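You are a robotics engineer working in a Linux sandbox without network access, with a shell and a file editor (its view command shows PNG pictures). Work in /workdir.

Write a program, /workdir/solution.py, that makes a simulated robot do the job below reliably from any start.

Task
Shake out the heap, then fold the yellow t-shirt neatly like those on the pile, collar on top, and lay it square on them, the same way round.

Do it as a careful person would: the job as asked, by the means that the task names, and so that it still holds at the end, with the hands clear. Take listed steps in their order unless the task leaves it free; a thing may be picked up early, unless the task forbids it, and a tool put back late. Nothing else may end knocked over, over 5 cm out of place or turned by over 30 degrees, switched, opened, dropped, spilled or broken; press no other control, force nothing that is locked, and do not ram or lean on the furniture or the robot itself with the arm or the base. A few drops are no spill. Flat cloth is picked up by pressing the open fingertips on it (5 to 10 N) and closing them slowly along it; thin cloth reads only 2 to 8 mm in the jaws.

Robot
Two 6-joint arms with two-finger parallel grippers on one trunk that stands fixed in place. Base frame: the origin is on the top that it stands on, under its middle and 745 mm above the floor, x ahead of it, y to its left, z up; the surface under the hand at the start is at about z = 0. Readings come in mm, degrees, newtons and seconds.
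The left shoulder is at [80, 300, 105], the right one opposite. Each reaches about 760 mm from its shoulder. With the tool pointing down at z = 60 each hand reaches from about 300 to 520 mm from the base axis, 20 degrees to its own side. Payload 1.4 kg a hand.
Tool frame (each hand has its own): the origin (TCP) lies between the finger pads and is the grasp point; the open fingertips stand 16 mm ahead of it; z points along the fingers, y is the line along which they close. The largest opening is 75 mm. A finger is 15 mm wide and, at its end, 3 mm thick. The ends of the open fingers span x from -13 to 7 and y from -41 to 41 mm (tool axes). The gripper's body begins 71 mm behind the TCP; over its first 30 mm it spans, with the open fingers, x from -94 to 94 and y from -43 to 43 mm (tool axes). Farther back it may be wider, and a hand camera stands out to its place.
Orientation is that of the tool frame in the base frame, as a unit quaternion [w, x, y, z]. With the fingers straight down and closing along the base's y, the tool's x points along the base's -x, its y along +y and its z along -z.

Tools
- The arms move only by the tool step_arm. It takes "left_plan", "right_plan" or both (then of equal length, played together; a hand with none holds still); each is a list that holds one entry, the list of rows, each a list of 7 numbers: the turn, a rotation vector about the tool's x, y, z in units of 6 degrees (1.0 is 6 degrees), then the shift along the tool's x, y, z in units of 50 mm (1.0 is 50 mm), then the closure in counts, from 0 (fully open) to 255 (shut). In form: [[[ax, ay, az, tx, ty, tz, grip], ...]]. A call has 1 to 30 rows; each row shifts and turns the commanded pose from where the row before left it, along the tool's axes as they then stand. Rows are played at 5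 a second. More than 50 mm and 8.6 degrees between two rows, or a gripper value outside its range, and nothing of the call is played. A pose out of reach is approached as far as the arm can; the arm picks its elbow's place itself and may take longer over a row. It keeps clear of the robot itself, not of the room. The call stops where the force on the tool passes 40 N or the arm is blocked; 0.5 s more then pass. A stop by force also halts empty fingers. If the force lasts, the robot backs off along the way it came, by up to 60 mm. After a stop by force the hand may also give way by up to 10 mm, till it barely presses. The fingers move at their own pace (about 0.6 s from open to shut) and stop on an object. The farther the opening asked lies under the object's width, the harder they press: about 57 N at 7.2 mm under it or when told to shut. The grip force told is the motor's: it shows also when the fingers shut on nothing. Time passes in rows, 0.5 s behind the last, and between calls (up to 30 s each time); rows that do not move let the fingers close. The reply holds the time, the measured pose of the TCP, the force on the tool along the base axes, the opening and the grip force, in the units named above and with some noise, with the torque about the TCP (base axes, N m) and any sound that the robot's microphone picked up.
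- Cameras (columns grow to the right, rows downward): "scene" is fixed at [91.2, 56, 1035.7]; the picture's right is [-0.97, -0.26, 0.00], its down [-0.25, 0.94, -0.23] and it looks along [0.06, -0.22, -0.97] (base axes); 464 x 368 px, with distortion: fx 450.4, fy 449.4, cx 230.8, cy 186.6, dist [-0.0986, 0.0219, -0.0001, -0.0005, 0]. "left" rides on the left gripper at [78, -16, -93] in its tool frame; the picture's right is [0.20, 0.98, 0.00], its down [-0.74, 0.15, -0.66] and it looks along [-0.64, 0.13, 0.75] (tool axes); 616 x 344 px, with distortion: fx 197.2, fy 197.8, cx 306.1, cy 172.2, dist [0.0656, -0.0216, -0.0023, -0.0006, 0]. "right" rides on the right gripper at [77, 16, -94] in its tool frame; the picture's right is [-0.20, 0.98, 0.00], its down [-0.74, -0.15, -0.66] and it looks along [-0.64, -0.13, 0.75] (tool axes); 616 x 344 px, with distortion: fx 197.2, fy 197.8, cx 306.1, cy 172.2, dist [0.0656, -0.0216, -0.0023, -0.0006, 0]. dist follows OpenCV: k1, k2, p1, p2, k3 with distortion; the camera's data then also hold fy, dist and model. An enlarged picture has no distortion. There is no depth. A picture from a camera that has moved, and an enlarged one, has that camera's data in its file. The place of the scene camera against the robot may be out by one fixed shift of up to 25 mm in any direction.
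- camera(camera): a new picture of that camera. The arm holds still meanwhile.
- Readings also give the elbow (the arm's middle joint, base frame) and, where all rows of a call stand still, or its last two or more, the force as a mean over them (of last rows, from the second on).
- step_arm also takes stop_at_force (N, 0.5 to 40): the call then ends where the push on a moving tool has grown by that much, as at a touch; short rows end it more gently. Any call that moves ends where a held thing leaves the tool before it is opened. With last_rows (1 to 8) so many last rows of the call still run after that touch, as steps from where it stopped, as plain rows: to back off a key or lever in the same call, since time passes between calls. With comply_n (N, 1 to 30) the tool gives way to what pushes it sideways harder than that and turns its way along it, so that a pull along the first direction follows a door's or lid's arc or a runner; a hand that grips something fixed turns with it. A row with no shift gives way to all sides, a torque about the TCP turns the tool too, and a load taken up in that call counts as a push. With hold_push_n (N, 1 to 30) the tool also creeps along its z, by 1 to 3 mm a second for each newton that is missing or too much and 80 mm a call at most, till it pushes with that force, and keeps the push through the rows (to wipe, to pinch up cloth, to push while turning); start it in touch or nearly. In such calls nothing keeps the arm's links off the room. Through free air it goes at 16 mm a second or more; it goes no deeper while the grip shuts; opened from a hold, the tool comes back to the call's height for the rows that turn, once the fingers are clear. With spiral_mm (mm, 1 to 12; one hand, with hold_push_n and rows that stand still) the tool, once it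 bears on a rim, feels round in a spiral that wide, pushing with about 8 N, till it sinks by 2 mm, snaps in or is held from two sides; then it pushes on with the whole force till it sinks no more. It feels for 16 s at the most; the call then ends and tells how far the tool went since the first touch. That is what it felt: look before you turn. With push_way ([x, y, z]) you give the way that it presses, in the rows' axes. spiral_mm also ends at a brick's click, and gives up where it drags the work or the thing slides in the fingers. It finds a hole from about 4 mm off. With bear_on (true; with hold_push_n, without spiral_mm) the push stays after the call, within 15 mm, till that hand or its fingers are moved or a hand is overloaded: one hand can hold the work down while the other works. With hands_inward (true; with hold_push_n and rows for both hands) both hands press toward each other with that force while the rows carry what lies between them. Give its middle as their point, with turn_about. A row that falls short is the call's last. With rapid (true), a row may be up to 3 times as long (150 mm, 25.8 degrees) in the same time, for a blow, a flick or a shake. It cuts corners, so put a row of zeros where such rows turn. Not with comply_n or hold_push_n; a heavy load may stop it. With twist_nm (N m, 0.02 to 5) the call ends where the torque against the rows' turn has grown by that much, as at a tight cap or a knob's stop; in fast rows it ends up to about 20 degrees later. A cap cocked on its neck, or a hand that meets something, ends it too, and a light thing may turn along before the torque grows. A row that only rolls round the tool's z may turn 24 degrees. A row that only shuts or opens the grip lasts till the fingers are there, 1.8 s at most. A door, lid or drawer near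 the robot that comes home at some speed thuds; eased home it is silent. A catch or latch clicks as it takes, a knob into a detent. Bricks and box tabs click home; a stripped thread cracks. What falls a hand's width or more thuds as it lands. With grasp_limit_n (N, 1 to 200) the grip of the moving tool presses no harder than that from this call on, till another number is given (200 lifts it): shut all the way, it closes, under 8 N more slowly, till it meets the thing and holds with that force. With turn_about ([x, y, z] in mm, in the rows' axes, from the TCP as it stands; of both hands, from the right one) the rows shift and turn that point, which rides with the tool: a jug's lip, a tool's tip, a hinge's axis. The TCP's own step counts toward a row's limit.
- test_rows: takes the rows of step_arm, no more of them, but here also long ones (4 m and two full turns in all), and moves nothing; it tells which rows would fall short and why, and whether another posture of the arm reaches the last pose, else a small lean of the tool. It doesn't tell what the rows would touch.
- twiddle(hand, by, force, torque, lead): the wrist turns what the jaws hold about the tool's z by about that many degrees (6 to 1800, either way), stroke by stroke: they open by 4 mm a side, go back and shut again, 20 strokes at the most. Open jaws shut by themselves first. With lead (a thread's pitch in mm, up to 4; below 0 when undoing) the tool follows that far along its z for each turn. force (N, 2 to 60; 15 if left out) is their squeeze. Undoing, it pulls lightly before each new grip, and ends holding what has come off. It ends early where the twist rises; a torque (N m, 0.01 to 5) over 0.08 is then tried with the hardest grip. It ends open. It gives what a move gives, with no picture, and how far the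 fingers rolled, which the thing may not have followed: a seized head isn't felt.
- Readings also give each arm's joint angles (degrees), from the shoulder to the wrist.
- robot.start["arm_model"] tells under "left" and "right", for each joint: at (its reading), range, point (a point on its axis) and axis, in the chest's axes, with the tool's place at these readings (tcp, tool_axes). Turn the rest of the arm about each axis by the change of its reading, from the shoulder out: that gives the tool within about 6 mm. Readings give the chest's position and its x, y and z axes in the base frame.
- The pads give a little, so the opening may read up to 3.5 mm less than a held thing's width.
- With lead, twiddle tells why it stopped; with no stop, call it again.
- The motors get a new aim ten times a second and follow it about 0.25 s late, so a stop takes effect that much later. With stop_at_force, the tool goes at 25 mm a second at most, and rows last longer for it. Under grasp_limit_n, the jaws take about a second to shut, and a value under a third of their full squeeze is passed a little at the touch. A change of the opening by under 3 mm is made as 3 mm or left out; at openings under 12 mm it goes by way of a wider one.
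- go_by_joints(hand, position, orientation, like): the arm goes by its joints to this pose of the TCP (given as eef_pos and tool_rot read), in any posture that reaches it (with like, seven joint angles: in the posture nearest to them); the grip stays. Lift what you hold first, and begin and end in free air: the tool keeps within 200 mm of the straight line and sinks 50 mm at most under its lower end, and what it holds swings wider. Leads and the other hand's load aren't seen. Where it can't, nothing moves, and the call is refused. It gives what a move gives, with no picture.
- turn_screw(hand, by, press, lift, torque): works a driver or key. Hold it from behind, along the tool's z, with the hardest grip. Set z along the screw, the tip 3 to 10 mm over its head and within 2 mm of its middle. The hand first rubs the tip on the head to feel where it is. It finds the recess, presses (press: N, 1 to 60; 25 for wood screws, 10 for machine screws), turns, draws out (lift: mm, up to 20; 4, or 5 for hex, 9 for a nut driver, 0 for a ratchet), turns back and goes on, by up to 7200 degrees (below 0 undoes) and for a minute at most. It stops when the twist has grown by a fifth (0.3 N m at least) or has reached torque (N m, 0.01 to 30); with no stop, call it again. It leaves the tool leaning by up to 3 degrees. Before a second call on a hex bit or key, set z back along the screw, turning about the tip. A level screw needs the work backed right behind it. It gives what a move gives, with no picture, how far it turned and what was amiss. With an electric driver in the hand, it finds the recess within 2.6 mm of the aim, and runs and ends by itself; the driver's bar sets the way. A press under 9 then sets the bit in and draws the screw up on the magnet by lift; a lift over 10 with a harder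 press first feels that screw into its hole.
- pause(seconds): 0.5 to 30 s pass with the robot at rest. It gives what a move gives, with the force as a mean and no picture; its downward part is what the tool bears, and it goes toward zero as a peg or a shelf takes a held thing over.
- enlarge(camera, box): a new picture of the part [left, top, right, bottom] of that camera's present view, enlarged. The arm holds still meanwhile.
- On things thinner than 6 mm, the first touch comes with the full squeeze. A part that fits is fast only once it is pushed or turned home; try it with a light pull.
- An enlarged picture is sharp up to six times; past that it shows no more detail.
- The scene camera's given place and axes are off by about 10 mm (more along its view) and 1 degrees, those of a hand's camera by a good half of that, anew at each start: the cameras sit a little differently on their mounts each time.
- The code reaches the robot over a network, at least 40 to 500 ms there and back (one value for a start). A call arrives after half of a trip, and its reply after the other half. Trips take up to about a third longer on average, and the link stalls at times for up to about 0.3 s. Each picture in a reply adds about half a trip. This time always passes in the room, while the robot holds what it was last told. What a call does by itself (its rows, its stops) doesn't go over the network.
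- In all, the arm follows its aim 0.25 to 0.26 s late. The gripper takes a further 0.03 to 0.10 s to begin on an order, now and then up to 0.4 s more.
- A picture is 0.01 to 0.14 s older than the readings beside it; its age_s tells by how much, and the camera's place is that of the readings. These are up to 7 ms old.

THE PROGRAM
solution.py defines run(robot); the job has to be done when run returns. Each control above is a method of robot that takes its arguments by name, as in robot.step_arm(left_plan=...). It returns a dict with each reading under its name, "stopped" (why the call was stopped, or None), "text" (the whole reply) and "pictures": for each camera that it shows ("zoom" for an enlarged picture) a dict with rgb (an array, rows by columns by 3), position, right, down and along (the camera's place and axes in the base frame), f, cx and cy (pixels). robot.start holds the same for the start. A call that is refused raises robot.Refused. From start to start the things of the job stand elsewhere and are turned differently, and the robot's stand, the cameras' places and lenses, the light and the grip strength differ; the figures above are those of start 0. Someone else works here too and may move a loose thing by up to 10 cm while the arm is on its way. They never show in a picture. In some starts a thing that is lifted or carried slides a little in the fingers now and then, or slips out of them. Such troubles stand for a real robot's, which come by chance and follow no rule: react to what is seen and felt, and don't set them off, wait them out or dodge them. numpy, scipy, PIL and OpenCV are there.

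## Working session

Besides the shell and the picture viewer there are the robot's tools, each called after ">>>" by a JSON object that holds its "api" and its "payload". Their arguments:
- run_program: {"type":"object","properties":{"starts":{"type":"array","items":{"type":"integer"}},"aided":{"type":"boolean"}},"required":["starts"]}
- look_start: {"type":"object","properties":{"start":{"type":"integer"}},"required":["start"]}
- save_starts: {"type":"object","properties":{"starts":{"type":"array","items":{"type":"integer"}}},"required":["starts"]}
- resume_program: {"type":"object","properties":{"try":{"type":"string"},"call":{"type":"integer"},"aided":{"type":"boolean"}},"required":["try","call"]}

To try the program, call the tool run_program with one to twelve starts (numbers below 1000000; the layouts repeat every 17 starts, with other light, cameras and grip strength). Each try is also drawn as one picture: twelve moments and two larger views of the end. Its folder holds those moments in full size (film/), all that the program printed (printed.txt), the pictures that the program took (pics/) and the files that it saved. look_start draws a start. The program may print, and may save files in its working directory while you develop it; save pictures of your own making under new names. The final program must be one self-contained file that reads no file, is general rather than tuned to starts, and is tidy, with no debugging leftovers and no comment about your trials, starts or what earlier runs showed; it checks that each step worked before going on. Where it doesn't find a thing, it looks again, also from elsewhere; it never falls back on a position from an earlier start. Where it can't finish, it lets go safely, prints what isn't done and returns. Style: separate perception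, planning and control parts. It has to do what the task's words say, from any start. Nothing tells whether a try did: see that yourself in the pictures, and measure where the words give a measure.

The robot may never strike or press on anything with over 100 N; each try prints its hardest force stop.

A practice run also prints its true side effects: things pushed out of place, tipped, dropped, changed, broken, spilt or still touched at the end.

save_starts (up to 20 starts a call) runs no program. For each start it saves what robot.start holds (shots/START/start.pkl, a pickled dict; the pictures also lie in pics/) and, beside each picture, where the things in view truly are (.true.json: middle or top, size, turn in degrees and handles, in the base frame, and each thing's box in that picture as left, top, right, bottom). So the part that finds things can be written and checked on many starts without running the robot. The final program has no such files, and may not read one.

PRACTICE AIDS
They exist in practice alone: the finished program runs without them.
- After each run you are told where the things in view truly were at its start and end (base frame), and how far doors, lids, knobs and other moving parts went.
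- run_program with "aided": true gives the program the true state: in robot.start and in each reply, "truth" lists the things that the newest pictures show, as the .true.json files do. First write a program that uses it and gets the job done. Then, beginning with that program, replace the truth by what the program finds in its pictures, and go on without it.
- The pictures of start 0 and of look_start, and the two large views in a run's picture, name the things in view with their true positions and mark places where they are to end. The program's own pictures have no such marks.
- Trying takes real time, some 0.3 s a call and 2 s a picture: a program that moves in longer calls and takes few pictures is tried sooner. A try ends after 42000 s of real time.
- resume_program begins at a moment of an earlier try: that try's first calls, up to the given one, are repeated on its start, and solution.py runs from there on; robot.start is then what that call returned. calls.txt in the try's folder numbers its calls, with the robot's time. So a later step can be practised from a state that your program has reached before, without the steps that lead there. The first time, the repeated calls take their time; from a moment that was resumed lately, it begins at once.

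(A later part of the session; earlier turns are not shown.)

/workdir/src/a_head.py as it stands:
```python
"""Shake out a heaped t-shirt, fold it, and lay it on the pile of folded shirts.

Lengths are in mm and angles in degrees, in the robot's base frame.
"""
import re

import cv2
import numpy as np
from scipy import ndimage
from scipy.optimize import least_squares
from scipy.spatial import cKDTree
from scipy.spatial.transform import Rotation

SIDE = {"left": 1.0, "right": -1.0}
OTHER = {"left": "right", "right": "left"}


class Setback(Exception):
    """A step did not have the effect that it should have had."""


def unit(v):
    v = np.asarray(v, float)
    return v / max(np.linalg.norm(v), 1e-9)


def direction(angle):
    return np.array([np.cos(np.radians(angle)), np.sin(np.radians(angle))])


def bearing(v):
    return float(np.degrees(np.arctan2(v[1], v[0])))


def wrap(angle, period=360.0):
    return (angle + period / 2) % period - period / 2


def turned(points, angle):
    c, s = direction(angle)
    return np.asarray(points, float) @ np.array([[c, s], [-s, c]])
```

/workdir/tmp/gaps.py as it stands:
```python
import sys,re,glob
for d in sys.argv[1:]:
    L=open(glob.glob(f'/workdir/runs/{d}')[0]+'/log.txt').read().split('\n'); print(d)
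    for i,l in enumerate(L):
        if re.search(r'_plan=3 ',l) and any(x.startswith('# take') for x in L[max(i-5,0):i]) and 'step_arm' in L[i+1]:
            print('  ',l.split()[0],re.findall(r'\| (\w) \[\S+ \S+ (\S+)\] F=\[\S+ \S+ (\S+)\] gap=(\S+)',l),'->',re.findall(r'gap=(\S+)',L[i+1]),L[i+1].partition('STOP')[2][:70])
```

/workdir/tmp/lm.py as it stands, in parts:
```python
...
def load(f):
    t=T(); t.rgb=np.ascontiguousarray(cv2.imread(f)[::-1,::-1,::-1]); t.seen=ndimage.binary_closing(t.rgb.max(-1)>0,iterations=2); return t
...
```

View /workdir/tmp/a.png

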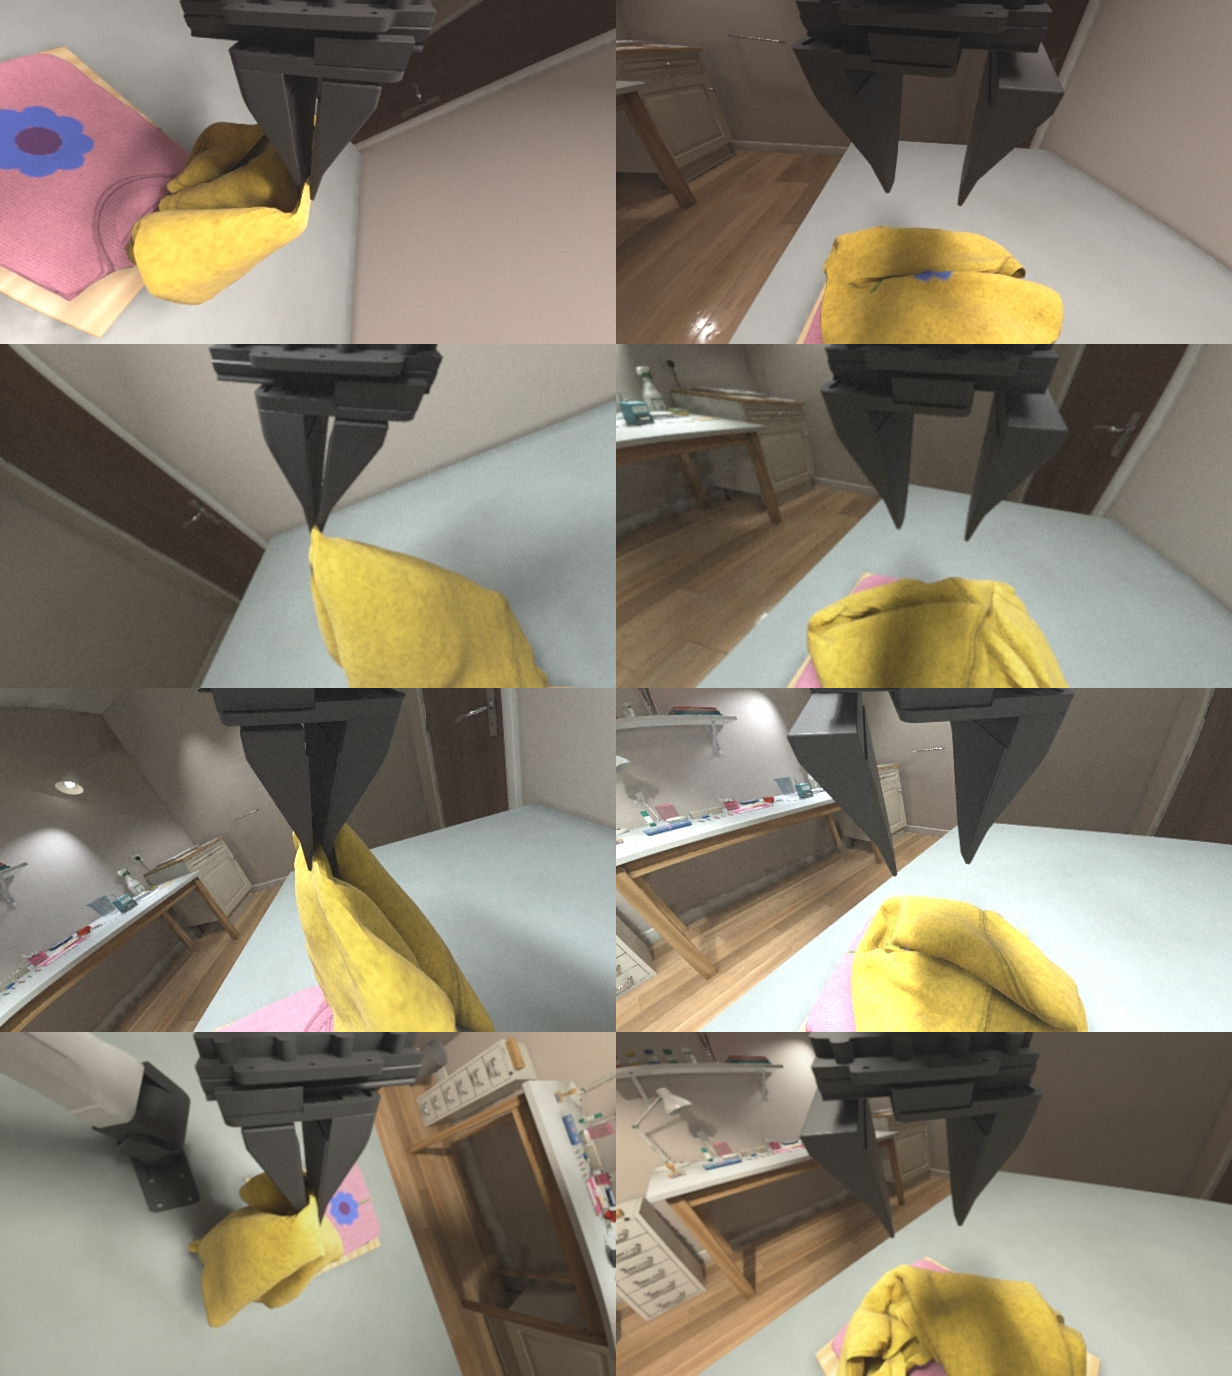

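```bash
cd /workdir
cat tmp/g.py; python tmp/g.py 1.05 120 600 -260 220 3 runs/013_start12/map_080_hem.png runs/013_start12/map_091_side.png runs/013_start12/map_101_side.png runs/013_start33/map_066_hem.png runs/013_start33/map_079_sidehang.png runs/013_start1/map_111_side.png; python tmp/gaps.py 013_start5 013_start12 013_start33; grep -n "STOP\|TEXT" runs/013_start5/log.txt | tail -4 | cut -c1-330; python - <<'E'
import json,glob
f=sorted(glob.glob('/workdir/shots/5/pics/*.true.json'))
for t in json.load(open([x for x in f if 'scene' in x][0])): print(t)
E
```

```text
# g.py scale x0 x1 y0 y1 cols files...   gridded map crops
import sys,glob,cv2,numpy as np
sc=float(sys.argv[1]); x0,x1,y0,y1,cols=map(int,sys.argv[2:7]); ims=[]
for f in sys.argv[7:]:
    im=cv2.imread(sorted(glob.glob(f))[-1]); im=cv2.resize(im[700-x1:700-x0,480-y1:480-y0],None,fx=sc,fy=sc,interpolation=cv2.INTER_CUBIC)
    for x in range(0,700,50):
        for y in range(-400,401,50): cv2.circle(im,(int((y1-y-.5)*sc),int((x1-x-.5)*sc)),1+(x%100==0 and y%100==0),(0,0,255),-1)
    for x in range(0,700,100): cv2.putText(im,str(x),(0,int((x1-x)*sc)+4),0,.4,(0,0,255))
    for y in range(-400,401,100): cv2.putText(im,str(y),(int((y1-y)*sc)-12,12),0,.4,(0,0,255))
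    ims.append(im)
while len(ims)%cols: ims.append(ims[0]*0)
cv2.imwrite('/workdir/tmp/a.png',np.vstack([np.hstack(ims[i:i+cols]) for i in range(0,len(ims),cols)]))
013_start5
   44 [('l', '18.5', '5', '41.6'), ('r', '21.6', '20', '41.6')] -> ['41.6'] 
   57 [('l', '20.9', '7', '42.5'), ('r', '20.2', '2', '41.8')] -> ['41.7'] 
   81 [('l', '20.0', '4', '45.5'), ('r', '23.2', '5', '45.8')] -> ['45.5'] 
   91 [('r', '33.4', '11', '69.8')] -> ['10.4'] 
013_start12
   55 [('l', '17.2', '5', '42.0'), ('r', '21.2', '26', '42.0')] -> ['42.0'] 
   69 [('l', '22.5', '7', '41.6'), ('r', '21.8', '3', '41.8')] -> ['41.8'] 
   82 [('l', '26.2', '5', '42.5'), ('r', '21.4', '4', '42.0')] -> ['42.0'] 
   93 [('l', '17.6', '7', '42.5'), ('r', '25.2', '14', '41.8')] -> ['2.0', '0.0'] 
   103 [('l', '24.9', '12', '45.8'), ('r', '20.2', '19', '45.8')] -> ['2.2', '2.6'] 
   111 [('r', '25.9', '9', '49.5')] -> ['4.4'] 
013_start33
   42 [('l', '18.2', '19', '42.0'), ('r', '19.6', '7', '42.3')] -> ['2.1', '2.4'] 
   54 [('l', '17.8', '5', '42.0'), ('r', '19.4', '1', '42.3')] -> ['42.3'] 
   68 [('l', '19.4', '4', '42.0'), ('r', '20.6', '17', '41.6')] -> ['42.0'] 
   86 [('l', '17.8', '1', '41.6'), ('r', '18.0', '10', '42.3')] -> ['41.6'] 
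   97 [('l', '25.8', '16', '45.8'), ('r', '16.9', '8', '45.5')] -> ['1.8', '2.4'] 
   105 [('l', '20.1', '10', '50.0')] -> ['4.2'] 
29:29 step_arm real=82 t=53.2 right_plan=11 stop_at_force=6 | r [469.1, -179.6, 17.5] F=[-3, -1, 0] gap=0.0 STOP stopped in row 10 (right hand): the force on the tool changed by as much as was asked; the
33:33 step_arm real=92 t=59.3 right_plan=11 stop_at_force=6 | r [419.0, -114.1, 17.2] F=[0, -1, 0] gap=0.0 STOP stopped in row 8 (right hand): the force on the tool changed by as much as was asked; the 
39:39 step_arm real=110 t=67.6 right_plan=11 stop_at_force=6 | r [383.4, -30.7, 13.2] F=[-2, 0, 0] gap=0.0 STOP stopped in row 10 (right hand): the force on the tool changed by as much as was asked; the
64:60 step_arm real=1239 t=127.2 left_plan=15 right_plan=15 rapid=True | l [493.0, 109.3, 292.5] F=[-1, 2, -1] gap=2.8 | r [486.5, -171.2, 292.3] F=[-2, -1, -2] gap=0.0 STOP stopped in row 13 (right hand): the held thing left the tool; the commanded pose is now th
time_s
things
```

View /workdir/tmp/a.png

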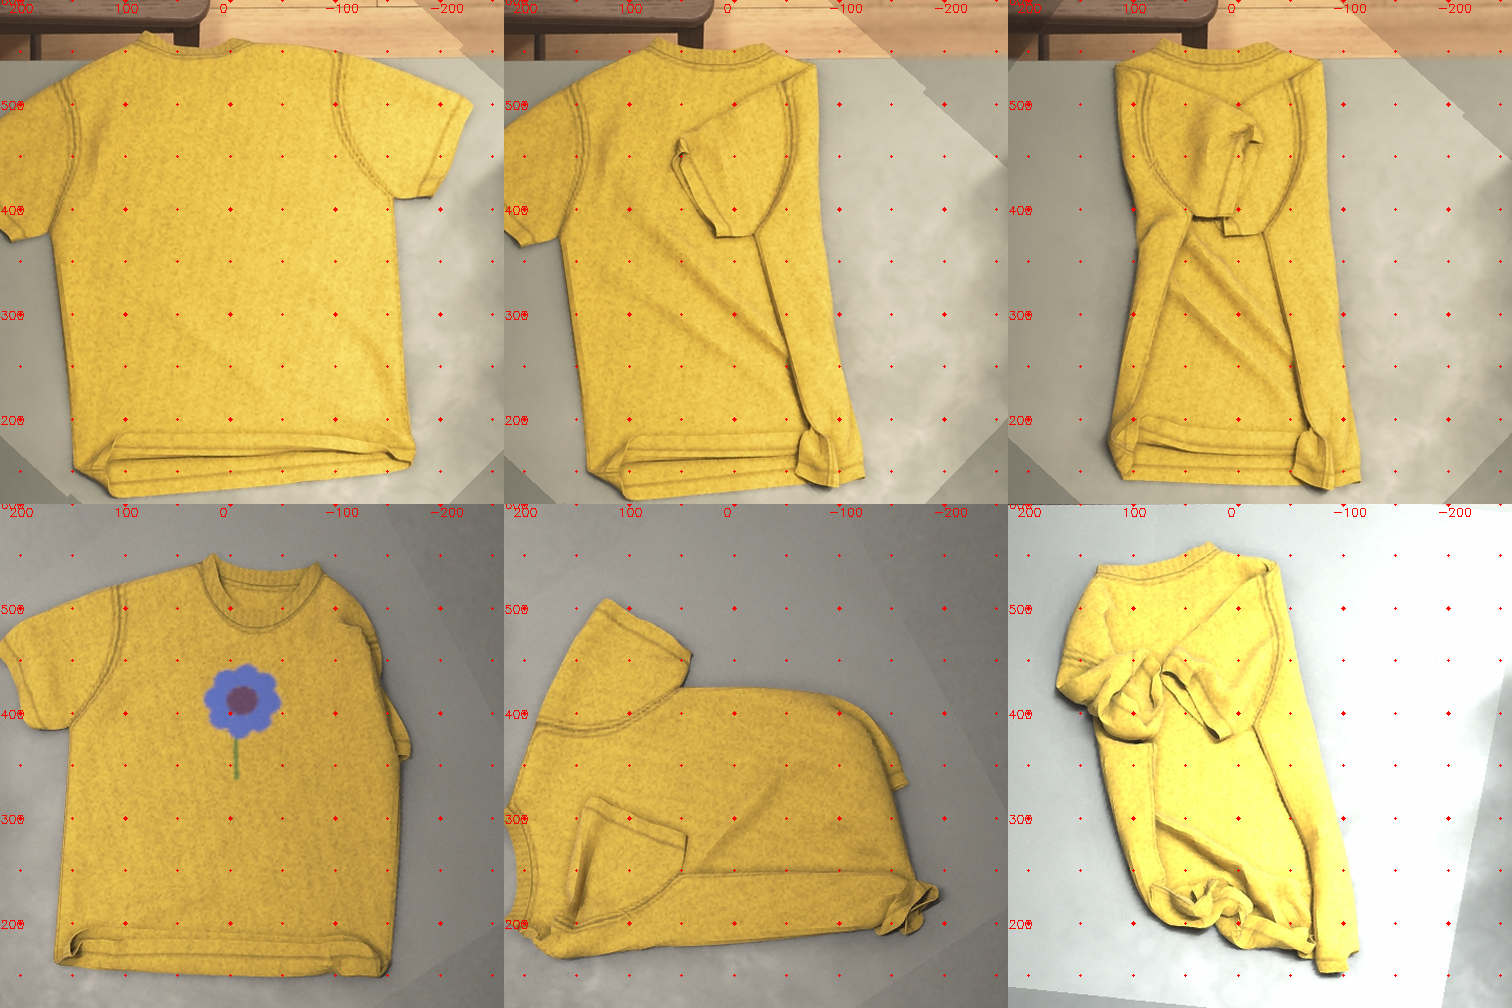

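```bash
cd /workdir && python - <<'E'
import json,glob,numpy as np
seen=0
for s in range(17):
    T={}
    for f in glob.glob(f'/workdir/shots/{s}/pics/*.true.json'):
        for t in json.load(open(f))['things']: T.setdefault(t['name'],dict(t,cams=[]))['cams'].append(f.split('_')[-1][0])
    if not seen and any('board' in k for k in T): seen=1; [print(t) for t in T.values()]
    print(s,' | '.join(f"{k.split()[-2]} {np.round(t['centre'][:2]).astype(int).tolist()} {t.get('yaw')} {''.join(t['cams'])}" for k,t in sorted(T.items())))
E
cat src/c_reach.py
```

```text
{'name': 'yellow t-shirt', 'centre': [237.0, -42.0, 28.0], 'corners': [[326.0, -123.0, 13.0], [255.0, 68.0, 11.0], [121.0, 9.0, 8.0], [230.0, -142.0, 38.0]], 'top_z': 73.0, 'own_corners': [[299.0, -62.0, 2.0], [273.0, 26.0, 2.0], [243.0, 54.0, 1.0], [279.0, -126.0, 1.0]], 'lies_open': 0.21, 'neck': [137.0, -19.0, 2.0], 'box': [137, 179, 227, 277], 'cams': ['s', 'r', 'l']}
{'name': 'folded pink t-shirt', 'centre': [345.0, -627.0, 39.0], 'size': [189.0, 229.0, 21.0], 'yaw': 105.0, 'tilt': 0, 'foot_top_z': [29.0, 50.0], 'box': [158, -6, 244, 28], 'cams': ['s', 'r', 'l']}
{'name': 'folded green t-shirt', 'centre': [335.0, -640.0, 18.0], 'size': [189.0, 229.0, 21.0], 'yaw': 102.0, 'tilt': 0, 'foot_top_z': [6.0, 30.0], 'box': [237, -6, 245, 29], 'cams': ['s', 'r', 'l']}
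{'name': 'shirt board', 'centre': [341.0, -633.0, 4.0], 'size': [220.0, 270.0, 8.0], 'yaw': 103.0, 'tilt': 0, 'foot_top_z': [0.0, 8.0], 'box': [153, -6, 255, 43], 'cams': ['s', 'r', 'l']}
0 green [335, -640] 102.0 srl | pink [345, -627] 105.0 srl | shirt [341, -633] 103.0 srl | yellow [237, -42] None srl
1 green [376, -607] 106.0 srl | pink [385, -597] 109.0 srl | shirt [382, -603] 108.0 srl | yellow [217, -106] None srl
2 green [307, -540] 65.0 srl | pink [316, -535] 67.0 srl | shirt [310, -538] 66.0 srl | yellow [227, -41] None srl
3 green [104, 537] -95.0 srl | pink [94, 536] -92.0 srl | shirt [100, 540] -93.0 srl | yellow [270, 39] None srl
4 green [86, 580] -95.0 srl | pink [76, 579] -92.0 srl | shirt [81, 583] -93.0 srl | yellow [233, 14] None srl
5 green [299, -491] 86.0 srl | pink [309, -489] 89.0 srl | shirt [303, -493] 88.0 srl | yellow [187, 80] None srl
6 green [188, 569] -61.0 srl | pink [183, 564] -59.0 srl | shirt [185, 571] -60.0 srl | yellow [320, 35] None srl
7 green [181, 672] -72.0 srl | pink [172, 663] -69.0 srl | shirt [175, 670] -70.0 srl | yellow [325, 90] None srl
8 green [373, -581] 113.0 srl | pink [380, -575] 116.0 srl | shirt [377, -582] 114.0 srl | yellow [252, 7] None srl
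9 yellow [258, 33] None srl
10 green [106, 605] -94.0 srl | pink [96, 604] -92.0 srl | shirt [101, 608] -93.0 srl | yellow [233, 32] None srl
11 green [336, -553] 87.0 srl | pink [346, -551] 90.0 srl | shirt [340, -555] 88.0 srl | yellow [179, -80] None srl
12 green [323, -557] 81.0 srl | pink [333, -559] 84.0 srl | shirt [327, -563] 83.0 srl | yellow [169, 35] None srl
13 green [395, -601] 58.0 srl | pink [403, -598] 60.0 srl | shirt [396, -599] 59.0 srl | yellow [180, -20] None srl
14 green [78, 579] -93.0 srl | pink [68, 576] -90.0 srl | yellow [235, 43] None srl
15 green [384, -467] 102.0 srl | pink [394, -455] 105.0 srl | shirt [390, -460] 104.0 srl | yellow [225, 96] None srl
16 green [159, 575] -98.0 srl | shirt [154, 582] -97.0 srl | yellow [342, 52] None srl
from a_head import *
# =============================================================================
# Planning: the arms' reach and paths
# =============================================================================
# A pose is (x, y, z, spin, lean_x, lean_y): the tool points down, is spun about the
# vertical, and is then leant so that the fingers point towards (lean_x, lean_y).

UPPER_ARM, FOREARM, FOREARM_OFFSET, WRIST_LINK = 264.0, 245.0, 60.0, 74.0
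TOOL_LENGTH, TOOL_OFFSET, FINGERTIP = 166.3, 44.0, 16.0
SHOULDER_HEIGHT, SHOULDER_OFFSET = 105.0, 20.0
JOINT_LIMITS = np.array([[-140.0, -60.0, 0.0, -85.5, -78.0, -115.0], [140.0, 115.0, 170.0, 85.5, 78.0, 115.0]])
UP = np.array([0.0, 0.0, 1.0, 0.0, 0.0, 0.0])
LEAN_STEP = 6.0
LEANS = np.stack(np.meshgrid(*[np.arange(-120.0, 121.0, LEAN_STEP)] * 2, indexing="ij"), -1)


def foot(hand):
    return np.array([60.0, 300.0 * SIDE[hand]])


def pose(xy, z, spin, tilt=0.0):
    """A pose whose fingers close along a level line, tilted about that line."""
    return np.array([xy[0], xy[1], z, spin, *(tilt * direction(spin))])


def tool_axes(poses):
    poses = np.asarray(poses, float)
    flat = poses.reshape(-1, 6)
    spin = np.radians(flat[:, 3])
    down = np.zeros((len(flat), 3, 3))
    down[:, 0, 0], down[:, 1, 0] = -np.cos(spin), -np.sin(spin)
    down[:, 0, 1], down[:, 1, 1] = -np.sin(spin), np.cos(spin)
    down[:, 2, 2] = -1.0
    lean = Rotation.from_rotvec(np.c_[flat[:, 5], -flat[:, 4], np.zeros(len(flat))], degrees=True)
    return (lean.as_matrix() @ down).reshape(poses.shape[:-1] + (3, 3))


def on_tips(poses):
    """The poses moved back so that the fingertips, not the TCP, are at their points."""
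    poses = np.array(poses, float)
    axes = tool_axes(poses)
    poses[..., :3] -= FINGERTIP * axes[..., 2]
    poses[..., 2] += 5.5 * abs(axes[..., 2, 0])
    return poses


def tips_of(poses):
    return poses[..., :3] + FINGERTIP * tool_axes(poses)[..., 2]


def pose_from_axes(position, axes, near_spin):
    lean = unit(axes[:2, 2]) * np.degrees(np.arccos(np.clip(-axes[2, 2], -1, 1)))
    down = Rotation.from_rotvec([-lean[1], lean[0], 0.0], degrees=True).as_matrix() @ axes
    return np.array([*position, near_spin + wrap(bearing(-down[:2, 0]) - near_spin), *lean])


def dot(a, b):
    return np.einsum("...i,...i", a, b)


def arm_plane(swing):
    """The level directions along and across the arm, and a function for the directions in its plane."""
    out = np.stack([np.cos(swing), np.sin(swing), np.zeros_like(swing)], -1)
    across = np.stack([-out[..., 1], out[..., 0], out[..., 2]], -1)
    return out, across, lambda angle: np.sin(angle)[..., None] * out + np.cos(angle)[..., None] * UP[:3]


def joint_angles(hand, tcp, axes):
    """Inverse kinematics: the six joint angles in radians, and the room left to full stretch and to the arm's axis."""
    x, y, z = axes[..., 0], axes[..., 1], axes[..., 2]
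    rel = tcp - TOOL_OFFSET * x - TOOL_LENGTH * z - [*foot(hand), SHOULDER_HEIGHT]
    swing = np.arctan2(rel[..., 1], rel[..., 0])
    out, across, ray = arm_plane(swing)
    pitch = np.arctan2(-z[..., 2], dot(z, out))
    radius = np.hypot(rel[..., 0], rel[..., 1])
    r, h = radius - SHOULDER_OFFSET - WRIST_LINK * np.cos(pitch), rel[..., 2] + WRIST_LINK * np.sin(pitch)
    span, fore = np.hypot(r, h), np.hypot(FOREARM, FOREARM_OFFSET)
    bend = np.arccos(np.clip((span**2 - UPPER_ARM**2 - fore**2) / (2 * UPPER_ARM * fore), -1, 1))
    shoulder = np.arctan2(r, h) - np.arctan2(fore * np.sin(bend), UPPER_ARM + fore * np.cos(bend))
    elbow = bend + np.arctan2(FOREARM_OFFSET, FOREARM)
    back = ray(pitch)
    angles = [swing, shoulder, elbow, pitch - shoulder - elbow + np.pi / 2, np.arcsin(np.clip(dot(z, across), -1, 1)),
              np.arctan2(dot(y, back), -dot(x, back))]
    return np.stack(angles, -1), np.minimum((UPPER_ARM + fore - 5 - span) / 2, (radius - 70) / 4)


def linkage(hand, angles):
    """Forward kinematics: the TCP, the tool's axes, and the centres of balls that cover the arm."""
    swing, shoulder, elbow, nod, yaw, roll = np.moveaxis(angles, -1, 0)
    out, across, ray = arm_plane(swing)
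    base = np.array([*foot(hand), SHOULDER_HEIGHT])
    joint = base + SHOULDER_OFFSET * out + UPPER_ARM * ray(shoulder)
    along, ahead, back = ray(shoulder + elbow), ray(shoulder + elbow + nod), ray(shoulder + elbow + nod - np.pi / 2)
    bar = joint + FOREARM_OFFSET * ray(shoulder + elbow - np.pi / 2)
    wrist = bar + FOREARM * along + WRIST_LINK * ahead
    yaw, roll = yaw[..., None], roll[..., None]
    z, aside = np.cos(yaw) * ahead + np.sin(yaw) * across, np.cos(yaw) * across - np.sin(yaw) * ahead
    x, y = np.sin(roll) * aside - np.cos(roll) * back, np.cos(roll) * aside + np.sin(roll) * back
    tcp = wrist + TOOL_OFFSET * x + TOOL_LENGTH * z
    balls = [joint, bar + 54 * along, bar + 140 * along, bar + FOREARM * along, wrist + 65 * back, wrist,
             tcp - TOOL_OFFSET * x - 100 * z, tcp + 78 * x - 16 * SIDE[hand] * y - 93 * z, tcp - 20 * x - 45 * z,
             (base + joint) / 2]
    return tcp, np.stack([x, y, z], -1), np.stack(balls, -2)


def offset_tool(hand, tcp, axes, offsets):
    """Where the tool is when each joint is turned on by its offset."""
    angles = joint_angles(hand, tcp, axes)[0]
    moved, turned_axes, _ = linkage(hand, angles + offsets)
    return tcp + moved - linkage(hand, angles)[0], turned_axes


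BALL_RADII = np.array([50.0, 48.0, 42.0, 48.0, 44.0, 40.0, 58.0, 20.0, 38.0, 48.0])
ARM_GAP = 20.0
HAND_BALLS, HAND_RADII = slice(6, 9), np.array([60.0, 18.0, 55.0])


def resample(path, ticks):
    return np.stack([np.interp(ticks, np.arange(len(path)), column) for column in path.T], 1)


class Cell:
    """The space that the arms keep to: off the wall ahead, the mast, and the wall and shelf at the sides."""
    FRONT, BACK, FLANK = 630.0, -170.0, 425.0
    EAVES, HEADROOM = 188.0, np.array([400.0, 388.0, 378.0, 372.0, 362.0, 362.0, 345.0, 380.0, 365.0, 400.0])

    def __init__(self):
        self.open_side = 0.0
        self.offsets = {hand: np.zeros(6) for hand in SIDE}

    def clearance(self, hand, balls):
        x, y, z = balls[..., 0], balls[..., 1], balls[..., 2]
        aside = np.where(y * self.open_side > 0, 0.0, abs(y)) + BALL_RADII
        room = np.minimum.reduce([
            self.FRONT - x - BALL_RADII, x - BALL_RADII - self.BACK, self.FLANK - aside,
            np.maximum(self.EAVES - aside, self.HEADROOM - z), np.hypot(x, y) - BALL_RADII - 35.0, z - BALL_RADII + 8.0])
        grip = balls[..., HAND_BALLS, :]
        x, y, z = grip[..., 0], grip[..., 1], grip[..., 2]
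        base = np.array([*foot(hand), 105.0])
        upper = balls[..., :1, :] - base
        share = np.clip(((grip - base) * upper).sum(-1) / (upper**2).sum(-1), 0, 1)
        beyond_plate = np.maximum(abs(np.stack([x, abs(y), z], -1) - [60.0, 300.0, 0.0]) - [36.0, 100.0, 20.0], 0)
        own = np.minimum.reduce([
            np.linalg.norm(grip - base - share[..., None] * upper, axis=-1) - 72.0,
            np.hypot(np.hypot(x - 60.0, abs(y) - 300.0), np.maximum(z - 105.0, 0)) - 76.0,
            np.linalg.norm(beyond_plate, axis=-1) - 38.0,
            np.hypot(np.maximum(np.hypot(x, y) - 55.0, 0), np.maximum(z - 30.0, 0)) - 35.0]) - HAND_RADII
        return np.minimum(room.min(-1), own.min(-1))

    def strain(self, hand, poses, other=None):
        """0 where a pose is comfortable, 1 at the edge of what is allowed, and more beyond it."""
        angles, room = joint_angles(hand, poses[..., :3], tool_axes(poses))
        motors = np.degrees(angles - self.offsets[hand])
        room = np.minimum(room, np.minimum(motors - JOINT_LIMITS[0], JOINT_LIMITS[1] - motors).min(-1))
        balls = linkage(hand, angles)[2]
        gap = self.clearance(hand, balls)
        if other is not None:
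            centres, radii = other
            square = ((balls**2).sum(-1)[..., None] + (centres**2).sum(-1)[..., None, :]
                      - 2 * balls @ np.swapaxes(centres, -1, -2))
            between = np.sqrt(np.maximum(square, 0)) - BALL_RADII[:, None] - radii
            gap = np.minimum(gap, between.min((-1, -2)) - ARM_GAP)
        return np.maximum(np.maximum(1 - room / 5.0, 1 - gap / 10.0), 0.0)

    @staticmethod
    def obstacle(hand, poses):
        return linkage(hand, joint_angles(hand, poses[..., :3], tool_axes(poses))[0])[2], BALL_RADII

    def choices(self, hand, tip, spin, slack, either_way=True, lean=(0.0, 0.0), rise=70.0):
        """Poses with the fingertips at a point and level with each other, and their costs, cheapest first."""
        heading = bearing(tip[:2] - foot(hand))
        spins = [heading + wrap(spin + half - heading) for half in (0, 180)] if either_way else [spin]
        grid = np.array([(base + miss, tilt, miss) for base in spins for miss in np.linspace(-slack, slack, 9)
                         for tilt in range(-48, 57, 8)])
        poses = on_tips(np.c_[np.tile(tip, (len(grid), 1)), grid[:, 0], (grid[:, 1] * direction(grid[:, 0])).T])
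        strain = self.strain(hand, poses)
        cost = (4 * strain**2 + 1.5 * np.minimum(self.strain(hand, poses + rise * UP), 1) + (grid[:, 2] / 25)**2
                + ((poses[:, 4:] - lean)**2).sum(1) / 40**2 + ((grid[:, 0] - heading) / 110)**2)
        order = [k for k in np.argsort(cost) if strain[k] < 0.85 and abs(grid[k, 0] - heading) < 160]
        return poses[order], cost[order]

    def matches(self, choices, now):
        """Ways to pick one pose for each hand with the arms clear of each other, as (cost, poses), cheapest first."""
        both = {hand: choices.get(hand, (now[hand][None], np.zeros(1))) for hand in SIDE}
        (lefts, left_cost), (rights, right_cost) = both["left"], both["right"]
        if not len(lefts) or not len(rights):
            return []
        a, b = self.obstacle("left", lefts)[0], self.obstacle("right", rights)[0]
        gap = np.array([(np.linalg.norm(one[:, None, None] - b, axis=-1) - BALL_RADII[:, None, None] - BALL_RADII).min((0, 2))
                        for one in a])
        cost = np.where(gap > ARM_GAP + 4, left_cost[:, None] + right_cost + np.maximum(2 - gap / 25, 0), np.inf)
        best = zip(*np.unravel_index(np.argsort(cost, axis=None)[:40], cost.shape))
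        return [(cost[i, j], {hand: both[hand][0][k] for hand, k in (("left", i), ("right", j)) if hand in choices})
                for i, j in best if np.isfinite(cost[i, j])]

    def lean_path(self, hand, path, firm, other):
        """Leans the tool along a path as little as is needed; `firm` marks poses to be kept as they are."""
        if self.strain(hand, path, other).max() < 0.7:
            return path
        shape = LEANS.shape[:2]
        effort = (LEANS**2).sum(-1) / 900.0
        steps = [(i, j) for i in (-1, 0, 1) for j in (-1, 0, 1)]
        pinned = np.flatnonzero(firm)
        total, trace = np.zeros(shape), []
        for k, p in enumerate(path):
            trial = np.broadcast_to(p, shape + (6,)).copy()
            trial[..., 4:] += LEANS
            usable = abs(LEANS).max(-1) <= LEAN_STEP * abs(pinned - k).min()
            usable &= (np.linalg.norm(trial[..., 4:], axis=-1) < 112) & (trial[..., 4:] @ unit(p[:2] - foot(hand)) > -45)
            usable |= effort == 0
            strain = self.strain(hand, trial[usable], (other[0][k], other[1]))
            cost = np.full(shape, 1e9)
            cost[usable] = effort[usable] + 10 * strain**2 + 300 * np.maximum(strain - 0.8, 0)
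            padded = np.pad(total, 1, constant_values=1e12)
            options = np.stack([padded[1 + i:1 + i + shape[0], 1 + j:1 + j + shape[1]] + 1.0 * (i * i + j * j)
                                for i, j in steps])
            trace.append(options.argmin(0))
            total = cost + options.min(0)
        node, leans = np.unravel_index(total.argmin(), shape), []
        for came in trace[::-1]:
            leans.append(LEANS[node])
            node = tuple(np.add(node, steps[came[node]]))
        rough, smooth = path.copy(), path.copy()
        rough[:, 4:] += leans[::-1]
        smooth[:, 4:] += ndimage.gaussian_filter1d(np.array(leans[::-1]), 1.2, axis=0, mode="nearest")
        fine = (self.strain(hand, smooth, other) < np.maximum(self.strain(hand, rough, other), 0.8)) & ~firm
        return np.where(fine[:, None], smooth, rough)

    def worst_strain(self, now, paths):
        """The highest strain on the paths, not counting a strain that they start with and ease."""
        worst = 0.0
        for hand, path in paths.items():
            strain = self.strain(hand, path, self.obstacle(OTHER[hand], paths.get(OTHER[hand], now[OTHER[hand]])))
            eased = np.flatnonzero(strain <= 0.9)
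            worst = max(worst, strain[eased[0] if len(eased) else -1:].max(), 2 * (strain.max() - max(strain[0], 0.5)))
        return worst

    def plan(self, now, keys, firm_keys=(), step=16.0):
        """Fine paths through each moving hand's key poses, where the keys lie on them, and their worst strain."""
        keys = {hand: np.vstack([now[hand], *way]) for hand, way in keys.items()}
        counts = np.ceil(np.maximum(spacing(keys, step, step / 2), 1e-3))
        marks = np.r_[0, np.cumsum(counts)].astype(int)
        ticks = np.arange(marks[-1] + 1)
        firm = np.isin(ticks, [0, *marks[1:][list(firm_keys)]])
        paths = {hand: np.tile(now[hand], (len(ticks), 1)) for hand in SIDE}
        for hand, way in keys.items():
            paths[hand] = resample(way, np.interp(ticks, marks, np.arange(len(marks))))
        order = sorted(keys, key=lambda hand: SIDE[hand] * self.open_side)
        for hand in order:
            other = paths[OTHER[hand]]
            first_of_two = len(order) == 2 and hand == order[0]
            obstacle = (other[:, None, :3], np.array([55.0])) if first_of_two else self.obstacle(OTHER[hand], other)
            paths[hand] = self.lean_path(hand, paths[hand], firm, obstacle)
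        if len(order) == 2 and self.worst_strain(now, paths) > 1.0:
            for hand in order:
                paths[hand] = self.lean_path(hand, paths[hand], firm, self.obstacle(OTHER[hand], paths[OTHER[hand]]))
        paths = {hand: paths[hand] for hand in keys}
        return paths, marks, self.worst_strain(now, paths)

    def rows(self, now, keys, firm_keys, pace, turn_pace):
        """Clear paths with one pose a row, or None. `pace` is in mm a row: one value, or one for each key."""
        for step in (16.0, 7.0):
            paths, marks, strain = self.plan(now, keys, firm_keys, step)
            if strain <= 1.0:
                break
        else:
            return None
        for slowing in (1.0, 0.6, 0.35):
            ticks = [0.0]
            for first, last, speed in zip(marks, marks[1:], np.broadcast_to(pace, len(marks) - 1)):
                part = {hand: path[first:last + 1] for hand, path in paths.items()}
                length = np.r_[0, np.cumsum(spacing(part, speed, turn_pace) + 1e-9)] / slowing
                ticks += list(first + np.interp(np.linspace(0, length[-1], max(int(length[-1] + 0.95), 1) + 1)[1:],
                                                length, np.arange(len(length))))
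            coarse = {hand: resample(path, ticks) for hand, path in paths.items()}
            between = {hand: resample(path, np.arange(0, len(path) - 0.9, 0.25)) for hand, path in coarse.items()}
            if self.worst_strain(now, between) <= 1.1:
                return coarse
        return paths

    def hop(self, now, targets, height, detour):
        keys = {}
        for hand, target in targets.items():
            first, last = (p + max(height - p[2], 0.0) * UP for p in (now[hand], target))
            middle = (first + last) / 2
            middle[:2] += detour * ([420.0, 130.0 * SIDE[hand]] - middle[:2])
            keys[hand] = [first, middle, last, target]
        fresh = [k for k in range(4) if k == 3 or (detour or k != 1) and any(
            abs(way[k] - (way[3] if k else now[hand])).max() > 1 for hand, way in keys.items())]
        return self.rows(now, {hand: [way[k] for k in fresh] for hand, way in keys.items()}, [-1], 85.0, 20.0)

    def route(self, now, targets, height):
        """Legs that bring empty hands to their targets, together or one after the other, or None."""
        for level, detour in ((height, 0.0), (0.7 * height, 0.0), (height, 1.0), (0.7 * height, 0.7), (0.0, 0.0), (0.0, 0.7)):
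            paths = self.hop(now, targets, level, detour)
            if paths is not None:
                return [paths]
        for hand in targets if len(targets) == 2 else ():
            first = self.route(now, {hand: targets[hand]}, height)
            second = first and self.route({**now, hand: targets[hand]}, {OTHER[hand]: targets[OTHER[hand]]}, height)
            if second:
                return first + second
        return None


def spacing(paths, pace, turn_pace):
    """How many rows each step of these simultaneous paths takes."""
    steps = np.array([np.diff(path, axis=0) for path in paths.values()])
    return np.maximum(np.linalg.norm(steps[..., :3], axis=-1) / pace,
                      np.linalg.norm(steps[..., 3:], axis=-1) / turn_pace).max(0)
```

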